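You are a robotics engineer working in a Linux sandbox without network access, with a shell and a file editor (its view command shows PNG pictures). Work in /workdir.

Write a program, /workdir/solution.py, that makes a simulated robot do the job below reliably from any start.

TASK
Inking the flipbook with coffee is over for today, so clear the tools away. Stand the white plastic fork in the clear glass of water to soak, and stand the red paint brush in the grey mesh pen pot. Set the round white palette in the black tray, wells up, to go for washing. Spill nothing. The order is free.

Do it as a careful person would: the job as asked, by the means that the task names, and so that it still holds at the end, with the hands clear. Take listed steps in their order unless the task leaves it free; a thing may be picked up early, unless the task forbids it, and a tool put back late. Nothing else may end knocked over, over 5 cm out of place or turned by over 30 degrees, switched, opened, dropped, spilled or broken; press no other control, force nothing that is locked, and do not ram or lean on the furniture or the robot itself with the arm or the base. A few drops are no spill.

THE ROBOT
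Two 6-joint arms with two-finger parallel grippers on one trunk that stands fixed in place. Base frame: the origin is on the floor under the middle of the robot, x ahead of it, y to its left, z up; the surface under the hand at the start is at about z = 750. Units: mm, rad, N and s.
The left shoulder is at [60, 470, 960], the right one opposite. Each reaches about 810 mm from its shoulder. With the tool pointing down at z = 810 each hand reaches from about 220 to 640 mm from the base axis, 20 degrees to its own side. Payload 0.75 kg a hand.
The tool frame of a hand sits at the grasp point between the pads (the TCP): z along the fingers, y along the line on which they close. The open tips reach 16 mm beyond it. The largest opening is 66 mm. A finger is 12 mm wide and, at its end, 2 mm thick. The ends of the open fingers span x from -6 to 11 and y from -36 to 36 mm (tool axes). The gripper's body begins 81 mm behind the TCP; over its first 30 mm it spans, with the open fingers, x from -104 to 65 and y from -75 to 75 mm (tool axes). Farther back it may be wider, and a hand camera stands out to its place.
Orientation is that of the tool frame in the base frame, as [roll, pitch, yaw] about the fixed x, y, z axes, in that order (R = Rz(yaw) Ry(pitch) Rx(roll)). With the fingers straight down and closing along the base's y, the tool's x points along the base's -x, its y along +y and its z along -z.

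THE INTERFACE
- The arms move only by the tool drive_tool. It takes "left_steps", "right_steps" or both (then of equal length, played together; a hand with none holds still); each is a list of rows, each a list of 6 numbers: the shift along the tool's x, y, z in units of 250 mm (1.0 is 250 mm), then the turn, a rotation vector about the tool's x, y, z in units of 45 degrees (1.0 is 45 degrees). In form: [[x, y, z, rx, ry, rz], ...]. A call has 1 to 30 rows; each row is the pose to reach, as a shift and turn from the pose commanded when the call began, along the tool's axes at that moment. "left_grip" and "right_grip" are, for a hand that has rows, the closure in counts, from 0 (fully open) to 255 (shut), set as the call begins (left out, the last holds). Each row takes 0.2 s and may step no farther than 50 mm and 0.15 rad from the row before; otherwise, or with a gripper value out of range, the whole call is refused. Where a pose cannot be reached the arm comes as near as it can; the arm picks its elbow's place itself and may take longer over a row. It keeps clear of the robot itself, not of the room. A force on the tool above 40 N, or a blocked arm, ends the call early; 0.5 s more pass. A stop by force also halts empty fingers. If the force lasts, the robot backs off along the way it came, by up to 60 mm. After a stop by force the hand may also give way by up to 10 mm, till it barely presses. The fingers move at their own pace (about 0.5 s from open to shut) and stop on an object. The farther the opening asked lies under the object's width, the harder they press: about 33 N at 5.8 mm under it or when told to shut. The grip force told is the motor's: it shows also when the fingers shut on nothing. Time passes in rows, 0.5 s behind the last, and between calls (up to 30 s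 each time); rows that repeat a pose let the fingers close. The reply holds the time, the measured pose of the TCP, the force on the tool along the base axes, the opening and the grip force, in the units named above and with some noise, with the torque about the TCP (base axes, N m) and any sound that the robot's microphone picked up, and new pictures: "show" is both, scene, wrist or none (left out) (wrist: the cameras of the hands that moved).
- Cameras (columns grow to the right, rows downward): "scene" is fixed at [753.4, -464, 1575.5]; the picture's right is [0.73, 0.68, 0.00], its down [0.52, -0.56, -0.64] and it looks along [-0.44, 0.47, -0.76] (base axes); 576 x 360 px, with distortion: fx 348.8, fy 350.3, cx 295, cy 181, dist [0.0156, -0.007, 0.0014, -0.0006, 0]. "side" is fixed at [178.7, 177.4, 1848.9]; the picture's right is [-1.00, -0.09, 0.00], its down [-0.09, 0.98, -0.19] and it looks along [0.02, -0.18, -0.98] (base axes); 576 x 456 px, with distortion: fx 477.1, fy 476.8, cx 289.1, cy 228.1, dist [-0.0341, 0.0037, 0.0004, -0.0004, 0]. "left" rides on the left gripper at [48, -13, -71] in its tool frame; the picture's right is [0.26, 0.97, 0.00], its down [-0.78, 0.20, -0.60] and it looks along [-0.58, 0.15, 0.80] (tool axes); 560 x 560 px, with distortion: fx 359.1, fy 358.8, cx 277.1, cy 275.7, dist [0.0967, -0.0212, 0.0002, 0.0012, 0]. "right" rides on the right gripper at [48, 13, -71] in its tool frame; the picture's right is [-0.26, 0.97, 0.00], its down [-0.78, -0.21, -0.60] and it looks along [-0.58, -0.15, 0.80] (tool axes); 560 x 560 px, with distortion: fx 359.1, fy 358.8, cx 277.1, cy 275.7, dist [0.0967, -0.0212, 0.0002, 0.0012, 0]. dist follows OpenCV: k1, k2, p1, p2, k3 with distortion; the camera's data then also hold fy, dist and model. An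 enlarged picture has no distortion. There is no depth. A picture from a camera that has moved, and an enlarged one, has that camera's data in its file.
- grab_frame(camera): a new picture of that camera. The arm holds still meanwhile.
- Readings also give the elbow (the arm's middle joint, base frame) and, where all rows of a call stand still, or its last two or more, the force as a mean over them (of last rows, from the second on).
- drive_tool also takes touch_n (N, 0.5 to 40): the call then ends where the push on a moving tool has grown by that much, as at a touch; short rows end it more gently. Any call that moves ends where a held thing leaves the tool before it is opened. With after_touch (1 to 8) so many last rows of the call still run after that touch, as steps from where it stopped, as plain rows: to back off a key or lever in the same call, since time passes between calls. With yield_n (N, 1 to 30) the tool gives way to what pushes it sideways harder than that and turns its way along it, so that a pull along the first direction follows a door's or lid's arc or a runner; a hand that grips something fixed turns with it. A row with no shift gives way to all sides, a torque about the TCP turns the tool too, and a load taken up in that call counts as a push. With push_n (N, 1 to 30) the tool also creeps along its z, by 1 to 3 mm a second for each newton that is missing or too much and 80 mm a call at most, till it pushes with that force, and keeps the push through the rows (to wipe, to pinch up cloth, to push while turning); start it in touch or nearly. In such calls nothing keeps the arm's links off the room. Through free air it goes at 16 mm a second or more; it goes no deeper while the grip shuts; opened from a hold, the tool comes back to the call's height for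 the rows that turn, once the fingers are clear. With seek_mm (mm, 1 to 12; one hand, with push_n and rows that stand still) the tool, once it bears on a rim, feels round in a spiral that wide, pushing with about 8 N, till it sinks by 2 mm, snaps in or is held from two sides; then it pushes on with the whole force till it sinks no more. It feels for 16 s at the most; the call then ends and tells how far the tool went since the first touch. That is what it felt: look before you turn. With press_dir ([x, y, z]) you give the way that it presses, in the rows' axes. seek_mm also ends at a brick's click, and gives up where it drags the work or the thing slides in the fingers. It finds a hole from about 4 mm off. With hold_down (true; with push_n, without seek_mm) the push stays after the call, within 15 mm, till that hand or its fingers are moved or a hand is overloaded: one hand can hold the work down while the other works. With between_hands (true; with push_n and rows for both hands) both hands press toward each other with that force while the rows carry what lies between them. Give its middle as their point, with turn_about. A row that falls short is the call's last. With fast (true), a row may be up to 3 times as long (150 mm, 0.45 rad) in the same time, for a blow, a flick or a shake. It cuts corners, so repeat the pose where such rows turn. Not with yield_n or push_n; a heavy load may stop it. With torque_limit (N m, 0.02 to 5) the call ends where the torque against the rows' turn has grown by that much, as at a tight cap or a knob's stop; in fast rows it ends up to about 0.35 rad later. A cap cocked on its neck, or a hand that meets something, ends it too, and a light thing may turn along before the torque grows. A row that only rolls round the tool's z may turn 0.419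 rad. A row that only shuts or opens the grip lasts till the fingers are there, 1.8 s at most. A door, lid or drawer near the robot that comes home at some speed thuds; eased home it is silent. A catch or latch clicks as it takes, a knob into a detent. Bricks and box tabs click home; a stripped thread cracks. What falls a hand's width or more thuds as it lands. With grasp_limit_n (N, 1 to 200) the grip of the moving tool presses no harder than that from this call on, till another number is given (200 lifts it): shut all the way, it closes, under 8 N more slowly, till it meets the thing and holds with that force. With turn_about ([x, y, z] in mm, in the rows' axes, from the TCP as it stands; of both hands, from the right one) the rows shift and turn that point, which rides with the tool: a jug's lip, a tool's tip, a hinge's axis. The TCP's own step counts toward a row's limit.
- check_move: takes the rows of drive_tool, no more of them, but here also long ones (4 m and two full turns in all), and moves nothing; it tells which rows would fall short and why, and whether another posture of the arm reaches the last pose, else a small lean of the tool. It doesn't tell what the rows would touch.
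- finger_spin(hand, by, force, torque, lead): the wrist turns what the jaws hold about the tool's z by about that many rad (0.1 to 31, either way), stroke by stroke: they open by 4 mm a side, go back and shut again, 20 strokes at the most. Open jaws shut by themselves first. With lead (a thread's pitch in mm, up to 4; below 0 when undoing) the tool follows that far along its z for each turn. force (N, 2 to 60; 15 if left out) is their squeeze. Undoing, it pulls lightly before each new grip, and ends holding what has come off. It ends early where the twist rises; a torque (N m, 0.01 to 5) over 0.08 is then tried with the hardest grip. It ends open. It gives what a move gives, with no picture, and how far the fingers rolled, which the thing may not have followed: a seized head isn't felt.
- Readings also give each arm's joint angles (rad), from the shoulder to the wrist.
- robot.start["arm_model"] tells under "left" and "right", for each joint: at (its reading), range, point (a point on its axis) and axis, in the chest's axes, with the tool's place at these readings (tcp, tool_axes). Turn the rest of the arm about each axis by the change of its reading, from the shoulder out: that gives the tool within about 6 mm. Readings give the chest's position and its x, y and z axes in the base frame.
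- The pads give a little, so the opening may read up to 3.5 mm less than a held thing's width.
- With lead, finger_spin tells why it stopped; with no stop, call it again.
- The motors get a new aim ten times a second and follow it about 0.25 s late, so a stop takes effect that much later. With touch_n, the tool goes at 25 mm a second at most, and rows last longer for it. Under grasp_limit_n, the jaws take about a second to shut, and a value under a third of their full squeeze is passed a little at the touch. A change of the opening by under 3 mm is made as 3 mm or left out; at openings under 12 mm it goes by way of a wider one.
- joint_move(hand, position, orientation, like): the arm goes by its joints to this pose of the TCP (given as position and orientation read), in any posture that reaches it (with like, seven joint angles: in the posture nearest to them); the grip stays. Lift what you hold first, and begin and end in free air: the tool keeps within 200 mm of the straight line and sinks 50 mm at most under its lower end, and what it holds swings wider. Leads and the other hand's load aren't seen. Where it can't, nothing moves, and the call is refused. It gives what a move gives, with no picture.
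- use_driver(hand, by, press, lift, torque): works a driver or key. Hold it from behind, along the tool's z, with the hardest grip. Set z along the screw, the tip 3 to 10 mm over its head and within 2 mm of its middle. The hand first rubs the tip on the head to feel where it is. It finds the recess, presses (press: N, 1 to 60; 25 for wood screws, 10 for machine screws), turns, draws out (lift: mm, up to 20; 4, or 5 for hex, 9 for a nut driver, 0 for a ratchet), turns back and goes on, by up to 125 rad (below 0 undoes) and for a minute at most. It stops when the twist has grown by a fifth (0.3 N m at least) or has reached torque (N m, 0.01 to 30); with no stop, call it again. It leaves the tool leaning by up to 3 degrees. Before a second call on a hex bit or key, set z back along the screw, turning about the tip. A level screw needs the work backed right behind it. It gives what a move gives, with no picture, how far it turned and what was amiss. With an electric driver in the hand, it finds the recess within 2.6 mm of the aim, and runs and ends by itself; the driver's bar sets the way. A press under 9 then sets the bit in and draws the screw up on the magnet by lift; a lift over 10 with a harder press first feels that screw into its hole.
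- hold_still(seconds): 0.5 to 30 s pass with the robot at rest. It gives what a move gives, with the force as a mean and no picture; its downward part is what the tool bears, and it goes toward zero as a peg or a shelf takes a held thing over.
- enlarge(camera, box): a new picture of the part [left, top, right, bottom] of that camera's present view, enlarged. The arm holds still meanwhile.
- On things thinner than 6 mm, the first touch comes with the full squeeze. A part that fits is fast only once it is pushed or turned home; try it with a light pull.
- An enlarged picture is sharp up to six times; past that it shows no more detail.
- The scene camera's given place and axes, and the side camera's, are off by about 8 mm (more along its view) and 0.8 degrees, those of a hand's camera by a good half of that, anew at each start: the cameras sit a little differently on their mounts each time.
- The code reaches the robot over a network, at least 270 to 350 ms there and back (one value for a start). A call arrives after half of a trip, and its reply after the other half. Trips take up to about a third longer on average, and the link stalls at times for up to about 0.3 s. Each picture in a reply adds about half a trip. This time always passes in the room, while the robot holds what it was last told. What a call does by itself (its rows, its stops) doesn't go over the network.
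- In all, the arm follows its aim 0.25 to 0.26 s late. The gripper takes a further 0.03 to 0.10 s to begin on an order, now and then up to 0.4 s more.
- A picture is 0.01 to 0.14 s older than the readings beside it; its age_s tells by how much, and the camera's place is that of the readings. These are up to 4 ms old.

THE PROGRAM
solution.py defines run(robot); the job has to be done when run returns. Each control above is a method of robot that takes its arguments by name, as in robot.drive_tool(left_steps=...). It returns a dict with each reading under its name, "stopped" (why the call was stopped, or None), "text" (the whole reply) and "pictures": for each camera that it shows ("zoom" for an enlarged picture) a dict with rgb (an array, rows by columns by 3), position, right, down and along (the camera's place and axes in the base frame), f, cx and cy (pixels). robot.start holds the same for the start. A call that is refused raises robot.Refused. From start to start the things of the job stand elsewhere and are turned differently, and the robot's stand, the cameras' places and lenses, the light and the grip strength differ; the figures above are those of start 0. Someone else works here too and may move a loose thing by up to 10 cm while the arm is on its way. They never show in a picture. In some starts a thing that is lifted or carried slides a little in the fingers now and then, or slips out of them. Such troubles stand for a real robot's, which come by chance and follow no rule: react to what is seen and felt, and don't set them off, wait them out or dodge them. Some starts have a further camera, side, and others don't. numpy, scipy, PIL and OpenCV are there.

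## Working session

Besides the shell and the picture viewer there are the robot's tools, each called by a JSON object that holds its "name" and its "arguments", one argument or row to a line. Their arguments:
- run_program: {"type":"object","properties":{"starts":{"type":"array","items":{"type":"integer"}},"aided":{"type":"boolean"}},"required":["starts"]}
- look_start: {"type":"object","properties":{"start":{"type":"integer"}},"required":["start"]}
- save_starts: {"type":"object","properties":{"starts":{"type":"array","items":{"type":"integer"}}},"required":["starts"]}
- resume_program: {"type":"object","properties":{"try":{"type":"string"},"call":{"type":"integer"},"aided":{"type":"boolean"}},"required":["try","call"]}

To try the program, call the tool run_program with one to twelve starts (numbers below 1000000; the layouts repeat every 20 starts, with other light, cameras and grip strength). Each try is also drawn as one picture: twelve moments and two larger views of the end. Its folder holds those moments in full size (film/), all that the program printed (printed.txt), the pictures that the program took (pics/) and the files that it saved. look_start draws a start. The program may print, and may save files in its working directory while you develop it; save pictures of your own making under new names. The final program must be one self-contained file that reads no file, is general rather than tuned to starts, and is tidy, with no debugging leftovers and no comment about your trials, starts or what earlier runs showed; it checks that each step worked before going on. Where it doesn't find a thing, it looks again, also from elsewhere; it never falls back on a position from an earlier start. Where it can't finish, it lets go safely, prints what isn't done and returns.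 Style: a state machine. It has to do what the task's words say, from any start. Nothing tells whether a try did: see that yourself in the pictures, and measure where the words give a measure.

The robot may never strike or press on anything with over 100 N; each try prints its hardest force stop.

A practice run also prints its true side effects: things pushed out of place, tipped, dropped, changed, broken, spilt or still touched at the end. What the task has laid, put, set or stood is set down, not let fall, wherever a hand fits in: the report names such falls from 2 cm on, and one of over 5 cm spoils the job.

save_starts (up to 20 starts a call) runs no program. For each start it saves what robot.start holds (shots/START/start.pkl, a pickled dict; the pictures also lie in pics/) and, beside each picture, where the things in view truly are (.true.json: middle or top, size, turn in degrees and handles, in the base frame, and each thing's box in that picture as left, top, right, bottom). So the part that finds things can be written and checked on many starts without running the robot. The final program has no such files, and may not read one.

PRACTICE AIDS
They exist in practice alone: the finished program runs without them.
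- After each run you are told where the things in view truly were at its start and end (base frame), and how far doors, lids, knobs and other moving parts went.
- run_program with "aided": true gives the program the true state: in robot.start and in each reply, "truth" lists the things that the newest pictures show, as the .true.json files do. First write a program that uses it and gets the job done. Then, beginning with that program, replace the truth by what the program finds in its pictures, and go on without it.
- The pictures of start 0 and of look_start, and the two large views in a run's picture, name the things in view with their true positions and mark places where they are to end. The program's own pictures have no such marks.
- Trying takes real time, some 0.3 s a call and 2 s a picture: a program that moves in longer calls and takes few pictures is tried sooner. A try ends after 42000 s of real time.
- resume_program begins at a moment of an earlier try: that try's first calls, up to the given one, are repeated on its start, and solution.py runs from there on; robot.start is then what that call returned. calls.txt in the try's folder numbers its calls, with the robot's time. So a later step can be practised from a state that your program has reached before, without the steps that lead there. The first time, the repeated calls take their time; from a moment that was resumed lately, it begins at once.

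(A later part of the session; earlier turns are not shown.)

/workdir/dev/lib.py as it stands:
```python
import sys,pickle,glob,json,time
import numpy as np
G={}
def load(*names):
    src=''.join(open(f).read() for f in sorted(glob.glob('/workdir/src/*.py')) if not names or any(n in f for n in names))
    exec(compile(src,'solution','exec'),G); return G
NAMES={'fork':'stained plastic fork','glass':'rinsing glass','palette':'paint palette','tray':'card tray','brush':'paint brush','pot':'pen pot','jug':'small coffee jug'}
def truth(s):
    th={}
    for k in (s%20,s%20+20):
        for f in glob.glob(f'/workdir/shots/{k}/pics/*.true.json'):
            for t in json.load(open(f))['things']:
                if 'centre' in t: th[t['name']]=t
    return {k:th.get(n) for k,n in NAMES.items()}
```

```bash
cd /workdir && cat src/30_plan.py src/40_eyes.py
```

```text
# ---------------------------------------------------------------- the desk and the plans

Stick = namedtuple("Stick", "half grips widths opening")
STICKS = {"fork": Stick(76.0, (122.0, 112.0, 130.0), (EMPTY, 16.0), 34.0),
          "brush": Stick(92.5, (116.0, 122.0), (4.0, 9.0), 30.0)}
HOMES = {"fork": "glass", "brush": "pot", "palette": "tray"}
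POSTS = {"pot": (42.0, 99.0), "glass": (41.0, 93.0), "jug": (33.0, 81.0), "palette": (80.0, 14.0)}
AREA = np.array([[200.0, -470.0], [740.0, 500.0]])
CUP_FLOOR = TABLE + 7.0
TRAY_FLOOR = TABLE + 4.0
TRAY_INSIDE = np.array([165.0, 120.0])
COMPASS = np.radians(np.arange(0.0, 360.0, 10.0))


class Desk:
    """Where the things are. A stick's yaw points to the end that goes down into its cup."""

    def __init__(self):
        self.places, self.yaws, self.standing = {}, {}, {}

    def solids(self):
        """Everything as upright blocks around a line on the table: (name, one end, other end, radius, top)."""
        yield "platform", (-223, -900), (-223, 900), 400.0, TABLE + 84
        yield "wall", (1190, -900), (1190, 900), 400.0, 3000.0
        for name, place in self.places.items():
            along, across = heading(self.yaws[name]), heading(self.yaws[name] + np.pi / 2)
            if name in POSTS:
                yield name, place, place + 0.1 * along, POSTS[name][0], TABLE + POSTS[name][1]
            if name == "jug":
                yield name, place, place + 46 * along, 16.0, TABLE + 72
            if name in STICKS:
                yield name, place - STICKS[name].half * along, place + STICKS[name].half * along, 7.0, TABLE + 10
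            if name == "tray":
                corners = place + (np.array([[1, 1], [1, -1], [-1, -1], [-1, 1]]) * (TRAY_INSIDE + 4)) @ [along, across]
                for start, end in zip(corners, np.roll(corners, 1, axis=0)):
                    yield name, start, end, 4.0, TABLE + 66
        for name, (foot, top) in self.standing.items():
            points = np.linspace(foot, top, 6)[3:] + self.places[HOMES[name]]
            for start, end in zip(points, points[1:]):
                yield name, start, end, 16.0, end[2] + 6

    def outside_tray(self, points):
        """How far points lie outside the tray's inner walls, as seen from above."""
        if "tray" not in self.places:
            return np.full(points.shape[:-1], np.inf)
        return (np.abs((points - self.places["tray"]) @ about(2, self.yaws["tray"]))[..., :2] - TRAY_INSIDE).max(-1)

    def clearance(self, points, ignore=(), most=70.0):
        """How far a set of points (or each of many sets) keeps from the solids."""
        spots, heights = (points[..., 0] + 1j * points[..., 1]).astype(np.complex64), points[..., 2].astype(np.float32)
        lowest = heights.reshape(-1, heights.shape[-1]).min(0, initial=np.inf)
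        clear = np.full(heights.shape[:-1], most)
        for name, start, end, radius, top in self.solids():
            low = lowest < top + most
            if name not in ignore and low.any():
                start, line = complex(*start[:2]), complex(*end[:2]) - complex(*start[:2])
                along = (spots[..., low] - start) * (1 / line)
                out = np.abs(along - np.clip(along.real, 0, 1)) * abs(line) - radius
                over = heights[..., low] - float(top)
                clear = np.minimum(clear, np.where(np.minimum(out, over) > 0, np.hypot(out, over), np.maximum(out, over)).min(-1))
        return clear


def cost_of(desk, arm, places, axes, points, ignore=(), margin=0.0, near=None):
    """What speaks against each pose: little room in the joints or around the points, and the way from `near`."""
    q, room = arm.solve(places, axes)
    cost, able = np.full(room.shape, np.inf), room > 0
    if able.any():
        clear = desk.clearance(arm.body(q[able], points), ignore) - margin
        cost[able] = np.where(clear > 1, np.exp((10 - np.maximum(clear, 0)) / 8), np.inf)
    way = 0.0 if near is None else 0.15 * np.linalg.norm(q - near, axis=-1)
    return cost + np.exp(-np.maximum(room, 0) / 0.1) + way


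def cheapest(cost):
    return np.unravel_index(cost.argmin(), cost.shape)


class Hold:
    """A way to have a thing between the fingers; `points` outline the thing in the tool frame."""

    def __init__(self, name, pitch, opening, widths, points, fault):
        self.name, self.pitch, self.opening, self.widths, self.points, self.fault = name, pitch, opening, widths, points, fault

    def at_thing(self, desk, twist):
        return self.on_table(desk.places[self.name], desk.yaws[self.name], twist)

    def pick(self, desk, arm):
        """The cost of the best way to take the thing, and the hand's twist against the thing for it."""
        places, axes = self.at_thing(desk, self.TWISTS)
        cost = cost_of(desk, arm, places, axes, arm.hand(self.opening), [self.name]) + self.TWIST_COSTS + self.fault
        cost[arm.solve(places + 35 * UP, axes)[1] < -0.08] = np.inf
        return cost.min(), self.TWISTS[cost.argmin()]

    def costs(self, desk, arm, middles, near=None):
        """The cost of having the thing in hand on the table, for each place of its middle and each yaw."""
        places, axes = self.on_table(middles[:, None], COMPASS)
        cost = cost_of(desk, arm, places, axes, arm.hand(self.opening, self.points), [self.name], 3.0, near)
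        return np.where(arm.solve(places + 35 * UP, axes)[1] < -0.08, np.inf, cost)


class StickHold(Hold):
    """A stick between the pads, with a length ahead of the camera: of its lower end, or of its upper if reversed."""

    LEAN = np.radians(25.0)
    TWISTS = np.radians([0.0, -8.0, 8.0, -15.0, 15.0])
    TWIST_COSTS = 6 * np.abs(TWISTS)
    LIFT = 0.0

    def __init__(self, name, pitch, length, reverse=0.0):
        stick = STICKS[name]
        self.length, self.reverse = length, reverse
        self.way = np.array([-np.cos(pitch), 0.0, np.sin(pitch)])
        self.pad = np.array([4.5, 0.0, (tip_depth(pitch) - 3.5 - 4.5 * np.sin(pitch)) / np.cos(pitch)])
        self.tip = self.pad + length * self.way
        fault = (np.degrees(pitch) - 14) ** 2 / 700 + min(abs(length - stick.grips[0]) / 25, 0.6)
        widths = stick.widths if length in stick.grips and not reverse else (EMPTY, 24.0)
        super().__init__(name, pitch, stick.opening, widths, np.linspace(self.tip, self.tip - 2 * stick.half * self.way, 13), fault)

    def on_table(self, place, yaw, twist=0.0):
        """The hand's pose with the stick lying at this place and yaw, and the fingertips on the table."""
        axes = hand_axes(yaw + self.reverse + twist, self.pitch)
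        pad = place + (STICKS[self.name].half - self.length) * heading(yaw + self.reverse)
        return (pad - axes @ self.pad) * [1, 1, 0] + (TABLE + tip_depth(self.pitch)) * UP, axes

    def in_cup(self, cup, yaw):
        """The hand's pose with the stick leaning through the middle of the cup, its tip on the floor."""
        axes = hand_axes(yaw, self.pitch + self.LEAN - np.pi / 2)
        tip = cup * [1, 1, 0] + 44 * np.tan(self.LEAN) * heading(yaw) + CUP_FLOOR * UP
        return tip - axes @ self.tip, axes

    @staticmethod
    def way_out(axes):
        """The move that takes the open fingers off a stick in its cup."""
        return 12 * UP - 45 * axes[..., 2]

    def at_rest(self, yaw):
        """Foot and top of the stick, from the middle of its cup's base, once it has sunk against the rim."""
        foot = 30 * heading(yaw) + (CUP_FLOOR - TABLE) * UP
        return foot, foot + 2 * STICKS[self.name].half * unit(88 * UP - 66 * heading(yaw))

    def drop(self, desk, arm, near=None):
        """The cost of the best way to stand the stick in its cup, and the hand's pose for it."""
        cup = HOMES[self.name]
        places, axes = self.in_cup(desk.places[cup], COMPASS)
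        cost = cost_of(desk, arm, places, axes, arm.hand(self.opening), [self.name], 3.0, near)
        for shift in (60 * UP, 125 * UP, self.way_out(axes)):
            cost += cost_of(desk, arm, places + shift, axes, arm.hand(self.opening), [self.name]) / 3
        tops = desk.places[cup] + np.array([self.at_rest(yaw)[1] for yaw in COMPASS])
        for other in {"glass", "pot"} & set(desk.places) - {cup}:
            cost += np.exp((60 - np.linalg.norm((tops - desk.places[other])[:, :2], axis=1)) / 35)
        cost += np.exp(-np.maximum(desk.outside_tray(tops), -20) / 35) / 2
        return cost.min(), (places[cost.argmin()], axes[cost.argmin()])


class PaletteHold(Hold):
    """The palette's ring of wells between the fingers, with its middle to one side of the tool."""

    RING = 59.0
    TWISTS = COMPASS
    TWIST_COSTS = 0.0
    LIFT = 3.0

    def __init__(self, pitch, side, cant=0.0):
        self.frame = about(0, cant) @ hand_axes(0.0, pitch)
        self.middle = np.array([12 * np.sin(pitch) - 5 * np.cos(pitch), self.RING * side + 10 * np.sin(cant),
                                -tip_depth(pitch) - 33 * abs(np.sin(cant))])
        flat = np.vstack([80 * heading(COMPASS), 40 * heading(COMPASS[::3])]) + self.middle + 3 * UP
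        fault = (np.degrees(pitch) / 40) ** 2 + 12 * abs(cant)
        super().__init__("palette", pitch, WIDE_OPEN, (35.0, 47.0), flat @ self.frame, fault)

    def on_table(self, place, yaw, twist=0.0):
        """The hand's pose with the palette's middle at this place, and the fingertips on the table."""
        spin = about(2, yaw + twist)
        return place - spin @ self.middle, spin @ self.frame

    def drop(self, desk, arm, near=None):
        """The cost of the best way to set the palette in the tray, and the hand's pose for it."""
        offsets = np.array([(along, across, 0.0) for along in (-50, -25, 0, 25, 50) for across in (-14, 0, 14)])
        middles = desk.places["tray"] + offsets @ about(2, desk.yaws["tray"]).T
        cost = self.costs(desk, arm, middles, near)
        places, axes = self.on_table(middles[:, None], COMPASS)
        cost[arm.solve(places + 110 * UP, axes)[1] < -0.12] = np.inf
        spot, yaw = cheapest(cost)
        return cost.min(), (places[spot, yaw] + (TRAY_FLOOR - TABLE) * UP, axes[yaw])


Plan = namedtuple("Plan", "cost arm hold twist relay")
NO_PLAN = Plan(25.0, None, None, None, False)


def holds(name, relay=False):
    """The holds from which a thing can be put in its place; for a relay, all by which it can be lifted."""
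    if name == "palette":
        return [PaletteHold(pitch, side, cant) for cant in np.radians([0, -6, 6]) for pitch in np.radians([22, -20, 30, 37, 12, 0, -12, -28])
                for side in (-1, 1)]
    if relay:
        return [StickHold(name, pitch, length, reverse) for pitch in np.radians([-36, -24, -12, 0, 12, 24, 36])
                for length in (115.0, 90.0, 65.0, 45.0) for reverse in (0.0, np.pi)]
    return [StickHold(name, pitch, length) for pitch in np.radians([-20, -12, -4, 4, 12, 20, 28, 36])
            for length in STICKS[name].grips]


def picks(desk, arms, name, relay=False):
    """All ways to take a thing, the cheapest first, each with its joint angles."""
    ways = []
    for arm in arms:
        for hold in holds(name, relay):
            cost, twist = hold.pick(desk, arm)
            if np.isfinite(cost):
                ways.append((Plan(cost, arm, hold, twist, relay), arm.solve(*hold.at_thing(desk, twist))[0]))
    return sorted(ways, key=lambda way: way[0].cost)


def onward_costs(desk, arms, name, origin):
    """Free spots on the table, and the cost of bringing a thing there from an origin and on to its place."""
    spots = np.array([(x, y, TABLE) for x in np.arange(270.0, 640.0, 28.0) for y in np.arange(-330.0, 220.0, 28.0)])
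    need = 85.0 if name == "palette" else 45.0
    spots = spots[(desk.clearance(spots[:, None], [name], need) >= need) & (desk.outside_tray(spots) > 0)]
    onward = np.full((len(spots), len(COMPASS)), NO_PLAN.cost)
    usual = holds(name)[:16] if name == "palette" else [StickHold(name, np.radians(16), STICKS[name].grips[0])]
    for arm in arms:
        for hold in usual:
            drop = hold.drop(desk, arm)[0] + hold.fault
            if drop < 6.0:
                onward = np.minimum(onward, hold.costs(desk, arm, spots) + drop)
    if name == "palette":
        onward = onward.min(1, keepdims=True)
    return spots, onward + np.linalg.norm(spots - origin, axis=1)[:, None] / 300


def set_aside(desk, arm, hold, spots, onward, near):
    """The cost of the best way to lay a held thing on the table again, and the hand's pose for it."""
    cost = hold.costs(desk, arm, spots, near) + onward
    if not cost.size:
        return np.inf, None
    spot, yaw = cheapest(cost)
    return cost.min(), hold.on_table(spots[spot], COMPASS[yaw])


def plan_job(desk, arms, name):
    """The best plan for a thing: straight to its place, or else by way of a spot where it is easier to take."""
    best = NO_PLAN
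    for plan, q in picks(desk, arms, name):
        if plan.cost < best.cost:
            best = min(best, plan._replace(cost=plan.cost + plan.hold.drop(desk, plan.arm, q)[0]), key=lambda p: p.cost)
    if best.cost > 5.0:
        spots, onward = onward_costs(desk, arms, name, desk.places[name])
        for plan, q in picks(desk, arms, name, relay=True)[:8]:
            cost = plan.cost + 1.5 + set_aside(desk, plan.arm, plan.hold, spots, onward, q)[0]
            best = min(best, plan._replace(cost=cost), key=lambda p: p.cost)
    return best


def route(desk, arm, place, axes, level=False):
    """Three paths of joint angles to a pose: up, across and down, no higher than needed.

    With `level`, the hand turns only about the vertical.
    """
    def upright(start, axes, height):
        places = np.linspace(start, np.append(start[:2], max(start[2], height)), 6)
        return arm.solve(np.vstack([start, arm.within_reach(places[1:], axes)]), axes)[0]

    for height in np.arange(min(arm.place[2], place[2]), 1100.0, 20.0).tolist() + [1100.0]:
        up, down = upright(arm.place, arm.axes, height), upright(place, axes, height)[::-1]
        across = np.linspace(up[-1], down[0], 40)
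        if level:
            places, frames = arm.kin.pose(across)
            spins = frames @ axes.T
            frames = about(2, np.arctan2(spins[:, 1, 0] - spins[:, 0, 1], spins[:, 0, 0] + spins[:, 1, 1])) @ axes
            places[:, 2] = np.linspace(places[0, 2], places[-1, 2], len(places))
            across = arm.solve(arm.within_reach(places, frames), frames)[0]
        body = arm.body(across, arm.outline)
        if min(desk.clearance(body).min(), body[..., 2].min() - TABLE) > 24.0:
            break
    return up, across, down


def viewpoint(desk, arm, target, sight, distance, near, avoid=()):
    """The cost of the best pose with the target on a line of sight (origin and way in the tool frame), and that pose.

    Poses like those to avoid cost more.
    """
    yaw, pitch, roll = np.meshgrid(COMPASS[::2], np.radians(np.arange(-60, 41, 12)), np.radians([-30, -15, 0, 15, 30]))
    axes = hand_axes(yaw.ravel(), pitch.ravel(), roll.ravel())
    axes = axes[(axes @ sight[1])[:, 2] < -0.55]
    rays = axes @ sight[1]
    places = target - distance * rays - axes @ sight[0]
    cost = cost_of(desk, arm, places, axes, arm.outline, (), 25.0, near) + 12 * (1 + rays[:, 2])
    for place, frame in avoid:
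        cost += 3 * np.exp(-np.linalg.norm(places - place, axis=1) / 90) + 4 * np.exp(-np.linalg.norm(axes - frame, axis=(1, 2)) / 1.3)
    cost[places[:, 2] > 1100.0] = np.inf
    return cost.min(), (places[cost.argmin()], axes[cost.argmin()])


# ---------------------------------------------------------------- finding the things

class Eyes:
    """Takes the pictures and keeps the desk up to date. `sure` names what a hand's camera has seen from near by."""

    def __init__(self, robot, arms, desk):
        self.robot, self.arms, self.desk = robot, arms, desk
        self.errors = {camera: {} for camera in ("scene", "side") if camera in robot.start["pictures"]}
        self.reports = {camera: {} for camera in self.errors}
        self.shapes = dict(SHAPES)
        self.sure, self.lost = set(), set()
        self.mounts = {arm: View.of(robot.start["pictures"][arm.side]).moved(-arm.place).moved(spin=arm.axes.T) for arm in arms}

    def lose(self, name):
        """Note that a thing may have fallen or rolled to anywhere."""
        self.sure.discard(name)
        self.lost.add(name)
        if name == "fork":
            self.shapes[name] = FALLEN_FORK

    def in_hand(self, arm):
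        """A new view from a hand, in its tool frame."""
        view, mount = View.of(self.robot.grab_frame(camera=arm.side)["pictures"][arm.side]), self.mounts[arm]
        return View(view.rgb, view.seen, view.lens, mount.position, mount.axes)

    def set_mount(self, arm):
        """Correct the place of a hand's camera by the fingers in its picture. Returns whether they were clear enough."""
        shift, match = fit_mount(self.in_hand(arm), arm.width)
        if match > 0.5:
            self.mounts[arm] = self.mounts[arm].moved(shift)
        return match > 0.5

    def window(self, arm):
        """The hand's camera in the tool frame, with the fingers and their load masked."""
        view = self.mounts[arm].moved()
        for finger in hand_parts(arm.side, arm.width)[:2]:
            view.hide(finger, 2.0)
        for points in arm.load:
            view.hide(points, 12.0)
        return view

    def sight(self, arm):
        """The line of sight short of the fingertips, in the tool frame, with the most free view around it."""
        view = self.window(arm)
        room = cv2.distanceTransform(np.pad(view.seen, 1), cv2.DIST_L2, 5)[:int(0.36 * len(view.seen))]
        row, column = np.unravel_index(room.argmax(), room.shape)
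        return view.position, unit(view.axes @ np.linalg.solve(view.lens, [column, row, 1.0]))

    def wrist(self, arm):
        """A new view of the room from a hand."""
        view = self.in_hand(arm).moved(arm.place, arm.axes)
        view.seen &= self.window(arm).seen
        return view

    def fixed(self, low=AREA[0], high=AREA[1]):
        """Enlarged views of a part of the table from the cameras in the room, with the arms masked."""
        corners = np.array([(x, y, z) for x in (low[0], high[0]) for y in (low[1], high[1]) for z in (TABLE, TABLE + 100)])
        views = {}
        for camera in self.errors:
            whole = View.of(self.robot.start["pictures"][camera])
            size = np.array(whole.seen.shape[::-1])
            pixels = np.clip(whole.pixels(corners), 0, size)
            first, span = pixels.min(0), np.ptp(pixels, axis=0)
            if span.min() < 20:
                continue
            counts = np.ceil(span / size * 1.05 / (whole.lens[0, 0] / np.linalg.norm(corners.mean(0) - whole.position)) * 0.8)
            counts = np.clip(counts, 1, 2).astype(int)
            tile = span * np.where(counts > 1, 0.56, 1.0)
            starts = [first + (span - tile) * step for step in np.ndindex(*counts)]
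            views[camera] = View.joined([self.enlarged(camera, start, start + tile) for start in starts])
            for arm in self.arms:
                elbow, wrist = arm.kin.links(arm.q)[:2]
                views[camera].hide(np.array([arm.kin.shoulder, elbow]), 65.0)
                views[camera].hide(np.array([elbow, wrist]), 55.0)
                for part in hand_parts(arm.side, arm.width) + arm.load:
                    views[camera].hide(carried(part, arm.place, arm.axes), 15.0)
        return views

    def enlarged(self, camera, first, last):
        return self.robot.enlarge(camera=camera, box=[int(edge) for edge in (*first, *last)])["pictures"]["zoom"]

    def error(self, camera, name):
        """By how much a camera in the room misplaces a thing."""
        known = self.errors.get(camera)
        return known.get(name, np.mean(list(known.values()), axis=0)) if known else np.zeros(3)

    def prepared(self, camera, view, name):
        """A view set right for one thing, with the solid things in its way masked."""
        view = view.moved(-self.error(camera, name))
        for other in ("pot", "jug") + ("palette",) * (name in POSTS):
            if other != name and other in self.desk.places:
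                radius, height = POSTS[other]
                base = self.desk.places[other] + radius * heading(COMPASS)
                view.hide(np.vstack([base, base + height * UP]), 0.0)
        return view

    def crowded(self, name, spot):
        """Whether a thing at this spot would stand inside another."""
        return name in POSTS and any(
            np.linalg.norm(self.desk.places[other][:2] - spot) < POSTS[name][0] + POSTS[other][0] - 30
            for other in set(POSTS) & set(self.desk.places) - {name})

    def judge(self, name, views, spot, reach):
        """How much the views speak for a thing being near a spot, and the best match in each."""
        shape = self.shapes[name]
        sights = {camera: sight for camera, view in views.items() if (sight := shape.fit(view, spot, reach))}
        worth = sum(max(shape.worth(sight), -0.1) * (2 if camera in SIDES else 1) for camera, sight in sights.items())
        return worth if any(map(shape.clear, sights.values())) else min(worth, 0.0), sights

    def find(self, name, views):
        """The matches for a thing in the views: where it was, or else where it may have got to."""
        shape, old = self.shapes[name], self.desk.places.get(name)
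        needed, area = 0.0, AREA
        if old is not None:
            worth, sights = self.judge(name, views, old[:2], 80.0 if name == "brush" else 35.0)
            if worth > 0:
                return sights
            if any(sight.share > 0.75 and self.near(camera, views[camera], old) for camera, sight in sights.items()):
                self.sure.discard(name)
                self.lost.add(name)
            if name not in self.lost:
                needed, area = 0.25, np.clip(old[:2] + [[-130], [130]], *AREA + [[-30], [30]])
        spots = [np.array([sight.x, sight.y]) for view in views.values() for sight in shape.search(view, *area)
                 if sight.match > 0.85 * shape.least * max(sight.share, 0.7)]
        reach = 20.0 if all(self.errors.values()) else 40.0
        verdicts = [self.judge(name, views, spot, reach) for spot in spots if not self.crowded(name, spot)]
        worth, sights = max(verdicts, key=lambda verdict: verdict[0], default=(0.0, {}))
        return sights if worth > needed else {}

    def locate(self, name, views):
        """Bring a thing's place up to date. Returns whether a hand's camera saw it well."""
        views = {camera: self.prepared(camera, view, name) for camera, view in views.items()}
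        sights = {camera: sight for camera, sight in self.find(name, views).items() if self.shapes[name].clear(sight)}
        places = {camera: np.array([sight.x, sight.y, TABLE]) for camera, sight in sights.items()}
        for camera in set(places) & set(self.reports):
            self.reports[camera][name] = places[camera] + self.error(camera, name)
        near = [camera for camera, sight in sights.items()
                if self.near(camera, views[camera], places[camera]) and (name not in STICKS or sight.share > 0.9)]
        old = self.desk.places.get(name)
        rough = [camera for camera in sights if camera not in SIDES or old is None or name in self.lost]
        stayed = any(np.linalg.norm(place - old) < (10.0 if name in self.errors.get(camera, ()) else 20.0)
                     for camera, place in places.items() if old is not None)
        if not near and (stayed or not rough):
            return False
        best = max(near or rough, key=sights.get)
        self.desk.places[name], self.desk.yaws[name] = places[best], sights[best].yaw
        self.sure.discard(name)
        if near:
            self.sure.add(name)
            self.lost.discard(name)
            for camera, reports in self.reports.items():
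                if np.linalg.norm(reports.get(name, np.inf) - places[best]) < 38.0:
                    self.errors[camera][name] = reports[name] - places[best]
        return bool(near)

    @staticmethod
    def near(camera, view, place):
        """Whether a view is a hand's, and close and steep enough to place a thing within about a centimetre."""
        return camera in SIDES and np.sum((view.position - place) ** 2) / (view.position[2] - TABLE) < 620.0

    def update(self, views, names):
        """Locate these things. Returns those that a hand's camera saw well."""
        return {name for name in names if self.locate(name, views)}

    def unmoved(self, name, reach):
        """Whether the cameras in the room leave a thing where it is thought to be."""
        place = self.desk.places[name][:2]
        self.locate(name, self.fixed(place - reach, place + reach))
        return name in self.sure

    def pinpoint(self, name, view):
        """Line a thing up from just above it; a stick only across its length. Returns whether it is still there."""
        shape, place, yaw = self.shapes[name], self.desk.places[name], self.desk.yaws[name]
        sight = shape.fit(view, place[:2], 22.0, (-3.0, 0.0, 3.0, 6.0), yaw if name in STICKS else None)
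        if not sight or not shape.clear(sight, 0.22):
            return False
        shift = np.array([sight.x, sight.y, TABLE]) - place
        if np.linalg.norm(shift) > 20.0:
            return False
        if name in STICKS:
            shift -= shift @ heading(sight.yaw) * heading(sight.yaw)
        self.desk.places[name], self.desk.yaws[name] = place + shift, sight.yaw
        return True

    def standing(self, name, view):
        """Foot and top of a stick that this view shows leaning in its cup, from the middle of the cup's base; or None."""
        cue, contrast, flank, first, last = STREAKS[name]
        cup = self.desk.places[HOMES[name]]
        lean, bend, low, high = (grid.ravel() for grid in np.meshgrid(
            np.radians(np.arange(0, 360, 4)), np.radians(np.arange(-60, 61, 10)), (20.0, 27.0, 34.0), (29.0, 35.0, 41.0)))
        feet = (CUP_FLOOR - TABLE) * UP - low[:, None] * heading(lean + bend)
        ways = unit(POSTS[HOMES[name]][1] * UP + high[:, None] * heading(lean) - feet)
        points = cup + np.linspace(feet + first * ways, feet + last * ways, 16)
        across = flank * unit(np.cross(ways, points - view.position))
        layer = cue(cv2.GaussianBlur(view.rgb, (0, 0), 1.0))
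        above = view.sample(layer, points) - np.fmax(view.sample(layer, points + across), view.sample(layer, points - across))
        scores = np.clip(np.nan_to_num(above) / contrast, 0, 1).mean(0)
        best = scores.argmax()
        return (feet[best], feet[best] + 2 * STICKS[name].half * ways[best]) if scores[best] > 0.62 else None
```

```bash
cd /workdir && cat src/50_job.py; cat dev/build.sh; cat dev/ed.py; cat dev/lg.sh
```

```text
# ---------------------------------------------------------------- the job

class Job:
    """The state machine. Each state is a method that returns the next one."""

    ATTEMPTS = 12
    MISHAPS = 40
    HOVER = 32.0
    SWEEP = np.array([(x, y, TABLE) for x in (300.0, 450.0, 600.0) for y in (-340.0, -170.0, 0.0, 170.0, 340.0)])

    def __init__(self, robot):
        self.arms = [Arm(robot, side) for side in SIDES]
        self.desk = Desk()
        self.eyes = Eyes(robot, self.arms, self.desk)
        self.done, self.unchecked = set(), set()
        self.attempts = dict.fromkeys(HOMES, 0)
        self.looks = {name: [] for name in SHAPES}
        self.arm = self.arms[1]
        self.plan = self.goal = self.origin = None
        self.calibrated = False
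        self.failed = []

    def run(self):
        state = self.survey
        while state and len(self.failed) < self.MISHAPS + 8:
            try:
                state = state()
            except (Trouble, self.arm.robot.Refused) as trouble:
                print(f"In '{state.__name__}': {trouble}.")
                self.failed.append(state)
                state = self.recover
        self.report()

    # ------------------------------------------------------------ states

    def survey(self):
        """Get the arms out of the way and look over the whole table."""
        self.park(*self.arms)
        self.eyes.update(self.eyes.fixed(), self.lying())
        return self.choose if self.calibrated else self.calibrate

    def calibrate(self):
        """Learn where each hand's camera sits, and by the palette's outline how far each arm is off its readings."""
        for arm in self.arms:
            for yaw in (0.0, -0.4, 0.4):
                self.travel(arm, np.array([310.0, 0.9 * arm.kin.shoulder[1], 1080.0]), hand_axes(yaw, np.radians(50)))
                if self.eyes.set_mount(arm):
                    break
        for _ in range(3):
            sights = [sight for arm in self.arms[::-1] for sight in self.palette_sights(arm)]
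            if not sights:
                break
            errors, middle, misfit = fit_errors(sights, self.desk.places["palette"][:2])
            if misfit < 4.0:
                for arm, own in zip(self.arms, errors):
                    arm.kin, self.eyes.mounts[arm] = corrected(arm.model, self.eyes.mounts[arm], own)
                self.desk.places["palette"] = np.append(middle, TABLE)
                break
        self.calibrated = True
        return self.choose

    def choose(self):
        """Make sure of where everything is, then take on the easiest of the open jobs."""
        if self.unsure():
            return self.search
        if {"palette", "tray"} <= self.eyes.sure and self.in_tray():
            self.done.add("palette")
        names = [name for name in self.open_jobs() if {name, HOMES[name]} <= self.eyes.sure]
        if not names:
            return self.review if self.unchecked else self.finish
        plans = {name: plan_job(self.desk, self.arms, name) for name in names}
        name = min(plans, key=lambda name: plans[name].cost - 1.5 * (name == "palette" and plans[name].hold is not None))
        self.attempts[name] += 1
        if plans[name].hold is None:
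            self.attempts[name] += 3
            self.eyes.sure -= {name, HOMES[name]}
            return self.choose
        self.plan = plans[name]
        return self.approach

    def search(self):
        """Look for a thing: where it is thought to be, then all over, then spot by spot from the hands."""
        name = self.unsure()[0]
        looks = self.looks[name]
        if len(looks) % 4 == 1:
            self.survey()
        last = self.desk.places.get(name, self.SWEEP[7])
        spots = self.SWEEP[np.linalg.norm(self.SWEEP - last, axis=1).argsort()]
        target = last if len(looks) < 2 or len(looks) % 4 == 1 else spots[(len(looks) - 2) * 3 // 4]
        self.look(self.arms, target, 380.0 if name == "tray" else 290.0, looks)
        if name in STICKS and name not in self.eyes.sure and len(looks) == 2 and self.in_place(name):
            self.done.add(name)
        for other in self.eyes.sure | self.done:
            self.looks[other].clear()
        return self.choose

    def approach(self):
        """Look at the thing from above, then come down to just over it and line up."""
        arm, hold, name = self.plan.arm, self.plan.hold, self.plan.hold.name
        before = self.desk.places[name]
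        near = arm.solve(*hold.at_thing(self.desk, self.plan.twist))[0]
        if name not in self.look([arm], before, 250.0, [], near)[1]:
            self.eyes.sure.discard(name)
        cost, twist = hold.pick(self.desk, arm)
        if self.unsure() or np.linalg.norm(self.desk.places[name] - before) > 12.0 or not np.isfinite(cost):
            return self.choose
        arm.grip(hold.opening)
        place, axes = hold.at_thing(self.desk, twist)
        self.travel(arm, arm.within_reach(place + 75 * UP, axes), axes)
        for _ in range(4):
            if not self.eyes.pinpoint(name, self.eyes.wrist(arm)):
                raise Trouble(f"the {name} is not under the hand")
            place, axes = hold.at_thing(self.desk, twist)
            if np.linalg.norm(place + self.HOVER * UP - arm.place) < 8.0:
                break
            arm.glide(arm.within_reach(np.append(place[:2], arm.place[2]), axes), axes)
            arm.settle(place + self.HOVER * UP, axes, 10.0)
        self.goal = place, axes
        return self.grasp

    def grasp(self):
        """Feel for the table, shut the fingers and lift."""
        arm, hold = self.plan.arm, self.plan.hold
        place, axes = self.goal
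        self.unchecked = set(self.done)
        rise = arm.touch_down(place, axes)
        if rise is None or hold.name == "palette" and rise > 9.0:
            raise Trouble("the fingers did not come down on the table")
        arm.glide(place + (rise + hold.LIFT) * UP, axes, free=False)
        arm.grip(0.0)
        self.check_grip()
        arm.load, self.origin = (hold.points,), self.desk.places.pop(hold.name)
        arm.glide(place + self.HOVER * UP, axes, 5.0)
        self.check_grip()
        if self.plan.relay:
            return self.lay_aside
        return self.carry_palette if hold.name == "palette" else self.carry_stick

    def carry_stick(self):
        """Bring the stick over its cup, and make sure that the cup is still there."""
        arm, hold, cup = self.plan.arm, self.plan.hold, HOMES[self.plan.hold.name]
        looks = []
        for _ in range(4):
            if cup not in self.eyes.sure:
                self.look([arm], self.desk.places[cup] + 50 * UP, 280.0, looks)
            cost, (place, axes) = hold.drop(self.desk, arm, arm.q)
            if cup in self.eyes.sure and np.isfinite(cost):
                self.travel(arm, place + 120 * UP, axes)
                arm.settle(place + 120 * UP, axes)
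                self.check_grip()
                if self.eyes.unmoved(cup, 160.0):
                    self.goal = place, axes
                    return self.stand
        raise Trouble(f"found no way into the {cup}")

    def stand(self):
        """Lower the stick until it stands on the cup's floor, let go and draw back."""
        arm, hold, cup = self.plan.arm, self.plan.hold, HOMES[self.plan.hold.name]
        place, axes = self.goal
        arm.glide(place + 25 * UP, axes, 8.0)
        if not self.eyes.unmoved(cup, 160.0):
            arm.glide(place + 120 * UP, axes, 8.0)
            raise Trouble(f"the {cup} is not under the hand")
        place = place + (arm.touch_down(place, axes, 10.0, 8.0) or 0.0) * UP
        arm.glide(place, axes, free=False)
        arm.grip(hold.opening)
        arm.load = ()
        self.desk.standing[hold.name] = hold.at_rest(np.arctan2(-axes[0, 1], axes[1, 1]))
        arm.glide(place + hold.way_out(axes), axes, 8.0)
        return self.check

    def carry_palette(self):
        """Bring the palette over the tray, level all the way, and make sure that the tray is still there."""
        arm, hold = self.plan.arm, self.plan.hold
        cost, (place, axes) = hold.drop(self.desk, arm, arm.q)
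        if not np.isfinite(cost):
            raise Trouble("found no way into the tray")
        self.travel(arm, arm.within_reach(place + 95 * UP, axes), axes)
        self.check_grip()
        if not self.eyes.unmoved("tray", 290.0):
            raise Trouble("the tray is not under the hand")
        self.goal = place, axes
        return self.set_down

    def lay_aside(self):
        """Carry what is in the hand to the free spot from which its job is easiest."""
        arm, hold = self.plan.arm, self.plan.hold
        cost, pose = set_aside(self.desk, arm, hold, *onward_costs(self.desk, self.arms, hold.name, self.origin), arm.q)
        self.goal = pose if np.isfinite(cost) else hold.on_table(self.origin, self.desk.yaws[hold.name], self.plan.twist)
        self.travel(arm, self.goal[0] + self.HOVER * UP, self.goal[1])
        return self.set_down

    def set_down(self):
        """Lower what is in the hand until it rests, let go and lift the hand."""
        arm, hold = self.plan.arm, self.plan.hold
        place, axes = self.goal
        place = place + hold.LIFT * UP
        place = place + (arm.touch_down(place, axes) or 0.0) * UP
        arm.glide(place, axes, free=False)
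        self.release()
        arm.glide(place + self.HOVER * UP, axes, 6.0)
        return self.check if hold.name == "palette" and self.in_tray() else self.choose

    def check(self):
        """See whether the thing has ended up where it belongs."""
        name = self.plan.hold.name
        if self.in_place(name):
            self.done.add(name)
        else:
            print(f"The {name} is not in the {HOMES[name]}.")
        return self.choose

    def review(self):
        """See whether what was put away earlier is still in its place."""
        name = self.unchecked.pop()
        if not self.in_place(name):
            self.done.discard(name)
        return self.choose

    def recover(self):
        """Lay down what is still held; else open the hand and lift it clear."""
        arm = self.arm
        stuck = self.failed[-1] == self.set_down or self.failed[-3:] == [self.lay_aside] * 3
        if arm.load and arm.width > EMPTY and not stuck:
            return self.lay_aside
        if arm.load:
            self.release()
            self.eyes.lose(self.plan.hold.name)
        elif self.failed[-1] in (self.approach, self.grasp):
            arm.grip(self.plan.hold.opening)
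            self.eyes.lose(self.plan.hold.name)
        if arm.place[2] < TABLE + 60:
            arm.glide(arm.within_reach(arm.place + 35 * UP, arm.axes), step=8.0)
        return self.choose if self.calibrated else self.survey

    def finish(self):
        self.park(*self.arms)

    # ------------------------------------------------------------ helpers

    def open_jobs(self):
        return [name for name in HOMES
                if name not in self.done and self.attempts[name] < self.ATTEMPTS and len(self.failed) < self.MISHAPS]

    def lying(self):
        """The things that should be on the table or in the tray."""
        held = [self.plan.hold.name] if self.arm.load else []
        return [name for name in SHAPES if name not in held and name not in self.desk.standing]

    def unsure(self):
        """What has to be looked for before the work goes on."""
        jobs = self.open_jobs()
        limits = {name: 14 if name in jobs + [HOMES[job] for job in jobs] else 2 for name in SHAPES}
        return [name for name in SHAPES if jobs and name not in self.eyes.sure | self.done and len(self.looks[name]) < limits[name]]

    def check_grip(self):
        low, high = self.plan.hold.widths
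        if not low < self.plan.arm.width < high:
            raise Trouble(f"the {self.plan.hold.name} is not held well")

    def release(self):
        """Open the hand, and note where what it held should be now."""
        arm, hold = self.plan.arm, self.plan.hold
        arm.grip(hold.opening)
        points = carried(hold.points, arm.place, arm.axes)
        self.desk.places[hold.name] = np.append(points[:, :2].mean(0), TABLE)
        if hold.name in STICKS:
            self.desk.yaws[hold.name] = np.arctan2(*(points[0] - points[-1])[1::-1]) + hold.reverse
        self.eyes.sure.discard(hold.name)
        arm.load = ()

    def travel(self, arm, place, axes):
        self.arm = arm
        for path in route(self.desk, arm, place, axes, level=bool(arm.load) and self.plan.hold.name == "palette"):
            arm.swing(path, 0.08 if arm.load else 0.11)

    def park(self, *arms):
        for arm in arms:
            place = np.array([260.0, arm.kin.shoulder[1], 1080.0])
            if np.linalg.norm(arm.place - place) > 30.0:
                self.travel(arm, place, hand_axes(0.0))

    def aim(self, arms, target, distance, looks, near=None):
        """Bring the camera of the best suited of these arms to bear on a target, from a pose that is added to `looks`."""
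        arm = self.arm if self.arm in arms else arms[0]
        for distance in distance * np.array([1.0, 1.2, 0.85, 1.5]):
            poses = {arm: viewpoint(self.desk, arm, target, self.eyes.sight(arm), distance, arm.q if near is None else near, looks)
                     for arm in arms}
            best = min(poses, key=lambda arm: poses[arm][0])
            if np.isfinite(poses[best][0]):
                arm = best
                self.park(*(other for other in self.arms if other is not arm))
                self.travel(arm, *poses[arm][1])
                break
        if not arm.load and arm.width < WIDE_OPEN - 5:
            arm.grip(WIDE_OPEN)
        looks.append((arm.place, arm.axes))
        return arm

    def look(self, arms, target, distance, looks, near=None):
        """Look at a spot from a hand. Returns the view and what it showed well."""
        arm = self.aim(arms, target, distance, looks, near)
        view = self.eyes.wrist(arm)
        return view, self.eyes.update({arm.side: view}, self.lying())

    def palette_sights(self, arm):
        """Four views of the palette from this hand, turned differently each time."""
        sights, looks = [], []
        for spot in [None] * 3 + list(self.SWEEP[::-1]):
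            if spot is None or sights:
                spot = self.desk.places.get("palette", self.SWEEP[12])
            self.aim([arm], spot, 320.0, looks)
            view = self.eyes.wrist(arm)
            for sight in SHAPES["palette"].search(view, *AREA)[:1]:
                outline = palette_outline(view, np.array([sight.x, sight.y]))
                if sight.match > 0.7 * SHAPES["palette"].least:
                    self.desk.places["palette"], self.desk.yaws["palette"] = np.array([sight.x, sight.y, TABLE]), 0.0
                    if len(outline) > 70:
                        sights.append((arm, arm.q, view.moved(-arm.place).moved(spin=arm.axes.T), outline))
            if len(sights) == 4 or sights and len(looks) > 7:
                break
        return sights

    def in_tray(self):
        return self.desk.outside_tray(self.desk.places["palette"]) < -65.0

    def in_place(self, name):
        """Whether a thing is seen where it belongs, looking up to three times from different sides."""
        home, looks = HOMES[name], []
        while len(looks) < 3 and home in self.desk.places:
            target = self.desk.places[name] if name == "palette" else self.desk.places[home] + 50 * UP
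            view, seen = self.look(self.arms, target, 270.0, looks)
            if name == "palette" and name in seen:
                return self.in_tray()
            if name in STICKS and (line := self.eyes.standing(name, view)):
                self.desk.standing[name] = line
                self.desk.places.pop(name, None)
                return True
        self.desk.standing.pop(name, None)
        self.eyes.lose(name)
        return False

    def report(self):
        for name in HOMES:
            print(f"The {name} is in the {HOMES[name]}." if name in self.done else f"Not done: the {name} is not in the {HOMES[name]}.")


def run(robot):
    Job(robot).run()
#!/bin/bash
cd /workdir
cat src/*.py > solution.py
if [ "$1" = dev ]; then cat dev/wrap.py >> solution.py; fi
python -m py_compile solution.py && rm -rf __pycache__ && wc -l solution.py
def sub(path, pairs):
    s=open(path).read()
    for a,b in pairs:
        assert s.count(a)==1,(path,a,s.count(a))
        s=s.replace(a,b)
    open(path,'w').write(s)
def between(path,a,b,new):
    s=open(path).read();i=s.index(a);j=s.index(b,i) if b else len(s)
    open(path,'w').write(s[:i]+new+s[j:])
#!/bin/bash
# usage: lg.sh RUN [pattern]
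for d in /workdir/runs/$1*; do echo "== $(basename $d)"; grep -E "${2:-errors|unmoved|pin |touch|shut w|inhand (carry|stand|set|lay|rel)|TRUTH|GRASP|END|!!|STOP}" $d/log.txt | grep -v "is in the" | sed -e 's/ #[0-9]* */ /' -e 's/true-model//' -e 's/array//g' -e 's/  */ /g' -e 's/relay False//' -e 's/age 0//' -e 's/; the commanded pose is now the measured one//' | cut -c1-${3:-130}; done
```

```bash
cd /workdir && ls dev runs | head -120 && cat dev/pl1.py && cat dev/wrap.py && cat dev/b1.py
```

```text
dev:
b1.py
boxfit.py
build.sh
c0.py
c1.py
c2.py
c3.py
ed.py
ev1.py
ev2.py
ev3.py
ev4.py
evs.py
explore2.py
explore_base.py
f1.py
f2.py
g.png
g2.png
grid.py
k1.py
k2.py
lg.sh
lib.py
m1.png
m1.py
m2.png
m2.py
m3.png
m3.py
m4.png
m4.py
m5.py
mont.py
pl1.py
pl2.py
rect.py
s1.py
sol_013.py
sol_019.py
src_v017
t1.py
tab.py
tp_00.png
tp_01.png
tp_02.png
tp_03.png
tp_04.png
tp_05.png
tp_06.png
tp_07.png
tp_08.png
tp_09.png
tp_10.png
tp_11.png
tp_12.png
truepose.py
v1.py
v2.py
v3.py
v4.py
v5.py
wire.pkl
wrap.py
x18.py
xtools.py

runs:
003_start4
004_start4
005_start4
006_start24
007_start4
008_start4
009_start4
010_start0
010_start1
010_start10
010_start2
010_start3
010_start5
010_start6
010_start7
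010_start8
010_start9
011_start4
012_start2
013_start1
013_start2
013_start3
013_start5
014_start19
014_start32
014_start33
014_start5
015_start0
015_start4
015_start6
015_start7
016_start15
016_start5
016_start8
016_start9
017_start15
017_start8
017_start9
018_start0
018_start15
018_start4
018_start8
019_start0
019_start4
019_start7
019_start9
from lib import *
g=load('10_','15_','20_','30_'); globals().update(g)
np.set_printoptions(precision=0,suppress=True,linewidth=200)
class Rb: pass
def world(s):
    r=Rb();r.start=pickle.load(open(f'shots/{s}/start.pkl','rb'));arms=[Arm(r,k) for k in SIDES]
    for a in arms: put(a,np.array([260,-470*a.kin.sign,1080.]),hand_axes(0.))
    T=truth(s);d=Desk()
    T['jug']=dict(centre=[T['tray']['centre'][0]+190-6,T['tray']['centre'][1]-470+14,0],yaw=-65)
    for n,t in T.items(): d.places[n]=np.array([*t['centre'][:2],750.]);d.yaws[n]=0. if n=='palette' else np.radians(t['yaw']+180*(n=='fork')+90*(n=='tray'))
    return d,arms
def put(a,p,R): a.read_pose=(p,R);a.q=a.solve(p,R)[0]
def yaw_of(R): return np.arctan2(-R[0,1],R[1,1])
def play(d,arms):
    todo=['palette','fork','brush'];line=''
    for k in range(6):
        if not todo: break
        plans={n:plan_job(d,arms,n) for n in todo}
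        n=min(todo,key=lambda n:plans[n].cost-1.5*(n=='palette'));p=plans[n];h=p.hold
        if h is None: line+=' | FAIL %s'%todo;break
        pl,ax=h.at_thing(d,p.twist);put(p.arm,pl,ax);cl=d.clearance(p.arm.body(p.arm.q,p.arm.hand(h.opening)),[n])
        c,(p2,a2)=set_aside(d,p.arm,h,*onward_costs(d,arms,n,d.places[n]),p.arm.q) if p.relay else h.drop(d,p.arm,p.arm.q)
        old=d.places.pop(n)
        up,ac,dn=route(d,p.arm,p2+(125 if n!='palette' and not p.relay else 15)*UP,a2,n=='palette')
        P=np.vstack([up,ac,dn]);room=np.minimum(P-p.arm.kin.low,p.arm.kin.high-P).min()
        line+=' | %s%s %.1f %s p%.0f cl%.0f y%.0f>%.0f z%.0f'%(n[0],'R'*p.relay,p.cost,p.arm.side[0],np.degrees(h.pitch),cl,np.degrees(yaw_of(ax)),np.degrees(yaw_of(a2)),p.arm.kin.pose(ac)[0][:,2].max())
        if n!='palette' and h.length!=STICKS[n].grips[0]: line+=' L%.0f'%h.length
        if room<0 or np.abs(np.diff(P,axis=0)).max()>.3: line+=' !room%.2f j%.2f'%(room,np.abs(np.diff(P,axis=0)).max())
        mid=carried(h.points,p2,a2).mean(0)*[1,1,0]+750*UP
        if p.relay:
            d.places[n]=mid;line+=' to%s'%mid[:2]
            if n!='palette': d.yaws[n]=yaw_of(a2)-h.reverse
        else:
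            todo.remove(n)
            if n=='palette': d.places[n]=mid
            else: d.standing[n]=h.at_rest(yaw_of(a2))
    return line
if __name__=='__main__':
  for s in range(20):
    d,arms=world(s);t=time.time()
    print('%2d'%s,play(d,arms),'%.1fs'%(time.time()-t))


# ================================================================ DEV WRAPPER
import pickle, time, traceback, functools, sys, builtins
np.set_printoptions(precision=1, suppress=True, linewidth=200)
_NAMES = {'stained plastic fork': 'fork', 'rinsing glass': 'glass', 'paint palette': 'palette', 'card tray': 'tray', 'paint brush': 'brush', 'pen pot': 'pot', 'small coffee jug': 'jug'}
_D = dict(truth={}, t=0.0, n=0, events=[], last=None, job=None)
_LOG = open('log.txt', 'w')
def _say(*a):
    print('%6.1f #%d' % (_D['t'], _D['n']), *a, file=_LOG, flush=True)
def print(*a, **k):
    builtins.print(*a, **k)
    if 'file' not in k: _say('!!', *a)
def _truth(reply):
    for t in reply.get('truth') or []:
        n = _NAMES.get(t['name'])
        if n and 'centre' in t:
            o = _D['truth'].get(n); j = _D['job']
            held = j and j.plan and j.plan.arm and j.plan.arm.load and j.plan.hold.name == n
            if o and not held and np.linalg.norm(np.subtract(o['centre'], t['centre'])) > 6:
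                _say('   TRUTH', n, o['centre'], '@%.0f' % o['t'], '->', t['centre'], 'yaw', t['yaw'], 'tilt', t['tilt'])
            _D['truth'][n] = dict(t, t=_D['t'])
class _Robot:
    def __init__(s, robot): s._r = robot; s.start = robot.start; s.Refused = robot.Refused; _truth(robot.start)
    def __getattr__(s, k):
        def call(**kw):
            r = getattr(s._r, k)(**kw); _D['n'] += 1; _D['t'] = r.get('time', _D['t']); _D['last'] = r; _truth(r)
            _D['pics'] = _D.get('pics', 0) + len(r.get('pictures') or ())
            if k == 'drive_tool':
                side = 'left' if 'left_steps' in kw else 'right'; _D['F'] = np.array(r[side + '_ft_force'])
                if r['stopped'] or r.get('sound'): _say('   STOP', r['stopped'], r.get('sound'), r[side + '_position'], _D['F'], 'w', r[side + '_width'])
            return r
        return call
def _err(name, desk):
    t = _D['truth'].get(name)
    if not t or name not in desk.places: return name + '?'
    e = desk.places[name][:2] - t['centre'][:2]
    y = '/%.0f' % ((np.degrees(desk.yaws[name]) - t['yaw'] - 180 * (name == 'fork') + 180) % 360 - 180) if name in STICKS else ''
    return '%s(%.0f,%.0f%s)' % (name[:3], e[0], e[1], y)
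def _pack(v):
    return (np.clip(v.rgb, 0, 255).astype(np.uint8), v.seen.copy(), v.lens, v.position, v.axes)
def _event(kind, **k):
    j = _D['job']
    _D['events'].append(dict(kind=kind, t=_D['t'], n=_D['n'], truth=dict(_D['truth']), places=dict(j.desk.places), yaws=dict(j.desk.yaws), **k))
def _wrap(cls, name):
    def deco(f):
        old = getattr(cls, name)
        setattr(cls, name, functools.wraps(old)(lambda *a, **k: f(old, *a, **k)))
    return deco
for _n in [n for n in vars(Job) if n in 'survey calibrate choose search approach grasp carry_stick stand carry_palette lay_aside set_down check review recover finish'.split()]:
    @_wrap(Job, _n)
    def _(old, j):
        n = old.__name__; p = j.plan; x = ''
        if n == 'search': x = j.unsure()[0]
        if n in ('approach', 'grasp'): x = '%s %s cost %.1f pitch %.0f twist %.0f relay %s L%s' % (p.hold.name, p.arm.side, p.cost, np.degrees(p.hold.pitch), np.degrees(p.twist), p.relay, getattr(p.hold, 'length', ''))
        if n in ('stand', 'set_down', 'carry_stick', 'carry_palette', 'lay_aside'): x = 'w %.1f' % p.arm.width; _inhand(j, n)
        if n != 'choose': _say(n.upper(), x)
        return old(j)
def _inhand(j, tag):
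    a, h = j.plan.arm, j.plan.hold
    if not _D['aided']: return
    v = j.eyes.in_hand(a); t = _D['truth'].get(h.name)
    _event('inhand', tag=tag, name=h.name, side=a.side, view=_pack(v), points=h.points, q=a.q, place=a.place, axes=a.axes, pitch=h.pitch, length=getattr(h, 'length', 0), width=a.width)
    P = carried(h.points, a.place, a.axes); d = unit(P[0] - P[-1])
    _say('   inhand', tag, h.name, 'true-model', (t['centre'] - P.mean(0)), 'tilt', t['tilt'], 'model %.0f' % np.degrees(np.arcsin(abs(d[2]))) if h.name in STICKS else '', 'yaw', t['yaw'], 'age %.0f' % (_D['t'] - t['t']))
@_wrap(Eyes, 'update')
def _(old, e, views, names):
    _event('update', arms={a.side: (a.place, a.axes, a.q, bool(a.load)) for a in e.arms}, lost=set(e.lost), views={c: _pack(v) for c, v in views.items()}, names=list(names), sure=set(e.sure), errors={c: dict(v) for c, v in e.errors.items()}, reports={c: dict(v) for c, v in e.reports.items()}, standing=dict(e.desk.standing))
    before = dict(e.desk.places); t = time.process_time(); r = old(e, views, names)
    _say('   see', '+'.join(c[:2] for c in views), ' '.join(_err(n, e.desk) + '*' * (n in r) for n in e.desk.places if before.get(n) is not e.desk.places[n]), 'unsure', ','.join(n[:3] for n in SHAPES if n not in e.sure), 'cpu %.1f' % (time.process_time() - t))
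    return r
@_wrap(Eyes, 'wrist')
def _(old, e, arm):
    _D['view'] = old(e, arm); return _D['view']
@_wrap(Eyes, 'pinpoint')
def _(old, e, name, view):
    b = e.desk.places[name]; y = e.desk.yaws[name]; r = old(e, name, view)
    _event('pinpoint', name=name, view=_pack(view), before=b, yaw=y, ok=r)
    _say('   pin', r, (e.desk.places[name] - b)[:2], _err(name, e.desk)); return r
@_wrap(Eyes, 'standing')
def _(old, e, name, view):
    r = old(e, name, view); _event('standing', name=name, view=_pack(view), ok=r)
    t = _D['truth'].get(name); _say('   standing', name, None if r is None else (e.desk.places[HOMES[name]] + (r[0] + r[1]) / 2), t and (t['centre'], t['tilt'])); return r
@_wrap(Arm, 'touch_down')
def _(old, a, place, axes, *k):
    r = old(a, place, axes, *k); _say('   touch dz', r if r is None else round(r, 1), 'xy', (a.place - place)[:2], 'F', _D['F']); return r
@_wrap(Arm, 'grip')
def _(old, a, opening):
    if a.load and _D['job'].plan.hold.name in STICKS: _inhand(_D['job'], 'release')
    old(a, opening)
    if opening == 0: _say('   shut w', a.width); _inhand(_D['job'], 'shut')
@_wrap(Eyes, 'unmoved')
def _(old, e, name, reach):
    b = e.desk.places[name]; e.reports_before = {c: v.get(name) for c, v in e.reports.items()}
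    r = old(e, name, reach)
    _say('   unmoved', name, r, _err(name, e.desk), [(c, (v[name] - e.error(c, name) - b)[:2]) for c, v in e.reports.items() if v.get(name) is not e.reports_before[c]]); return r
_fm = fit_mount
def fit_mount(view, opening):
    r = _fm(view, opening); _say('   mount', r[0], '%.2f' % r[1]); return r
_fit = fit_errors
def fit_errors(sights, middle):
    _event('calib', sights=[(s[0].side, s[1], _pack(s[2]), s[3]) for s in sights]); r = _fit(sights, middle)
    _say('   errors', [(e[3:6] * 2).round(1).tolist() for e in r[0]], 'max %.1f' % np.abs(np.delete(r[0], [3, 4, 5], 1)).max(), 'misfit %.1f' % r[2], [len(s[3]) for s in sights], r[1] - _D['truth']['palette']['centre'][:2] if 'palette' in _D['truth'] else r[1]); return r
def run(robot):
    _D['aided'] = 'truth' in robot.start
    r = _Robot(robot); _D['job'] = j = Job(r)
    try: j.run()
    except Exception: print(traceback.format_exc()[-900:])
    _say('END', 'pics', _D['pics'], 'cpu %.0f' % time.process_time())
    pickle.dump(_D['events'], open('events.pkl', 'wb'))
from evs import *
ims=[];L=[]
for run in ('019_start0','019_start4','019_start7','019_start9'):
    best=None
    for e in events(run):
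        if e['kind']!='update': continue
        T=e['truth']['brush'];c=np.array(T['centre'])
        if c[2]>760: continue
        for cam,p in e['views'].items():
            if cam not in SIDES: continue
            v=unpack(p);d=np.linalg.norm(v.position-c)
            y=np.radians(T['yaw']);P=c+np.linspace(-75,75,20)[:,None]*heading(y)
            if np.isfinite(v.sample(v.rgb[...,0],P)).all() and (best is None or d<best[0]): best=(d,v,c,y,e)
    if best is None: continue
    d,v,c,y,e=best;S=SHAPES['brush'].search(v,c[:2]-20,c[:2]+20,1)[0]
    s,t=np.meshgrid(np.arange(-110,110,1/6),np.arange(-14,14,1/6))
    P=np.array([S.x,S.y,753.])+s[...,None]*heading(S.yaw)+t[...,None]*heading(S.yaw+np.pi/2);u=v.pixels(P).astype(np.float32)
    im=cv2.remap(pic(v,tint=False),u[...,0],u[...,1],cv2.INTER_CUBIC)
    for k in range(-100,101,10): cv2.line(im,((k+110)*6,0),((k+110)*6,20 if k%50 else 40),(0,255,0),1)
    ims.append(im);print(run,round(d),'along err',((np.array([S.x,S.y,0])-c)@heading(S.yaw)).round(1))
cv2.imwrite('dev/g.png',np.vstack(ims))
```

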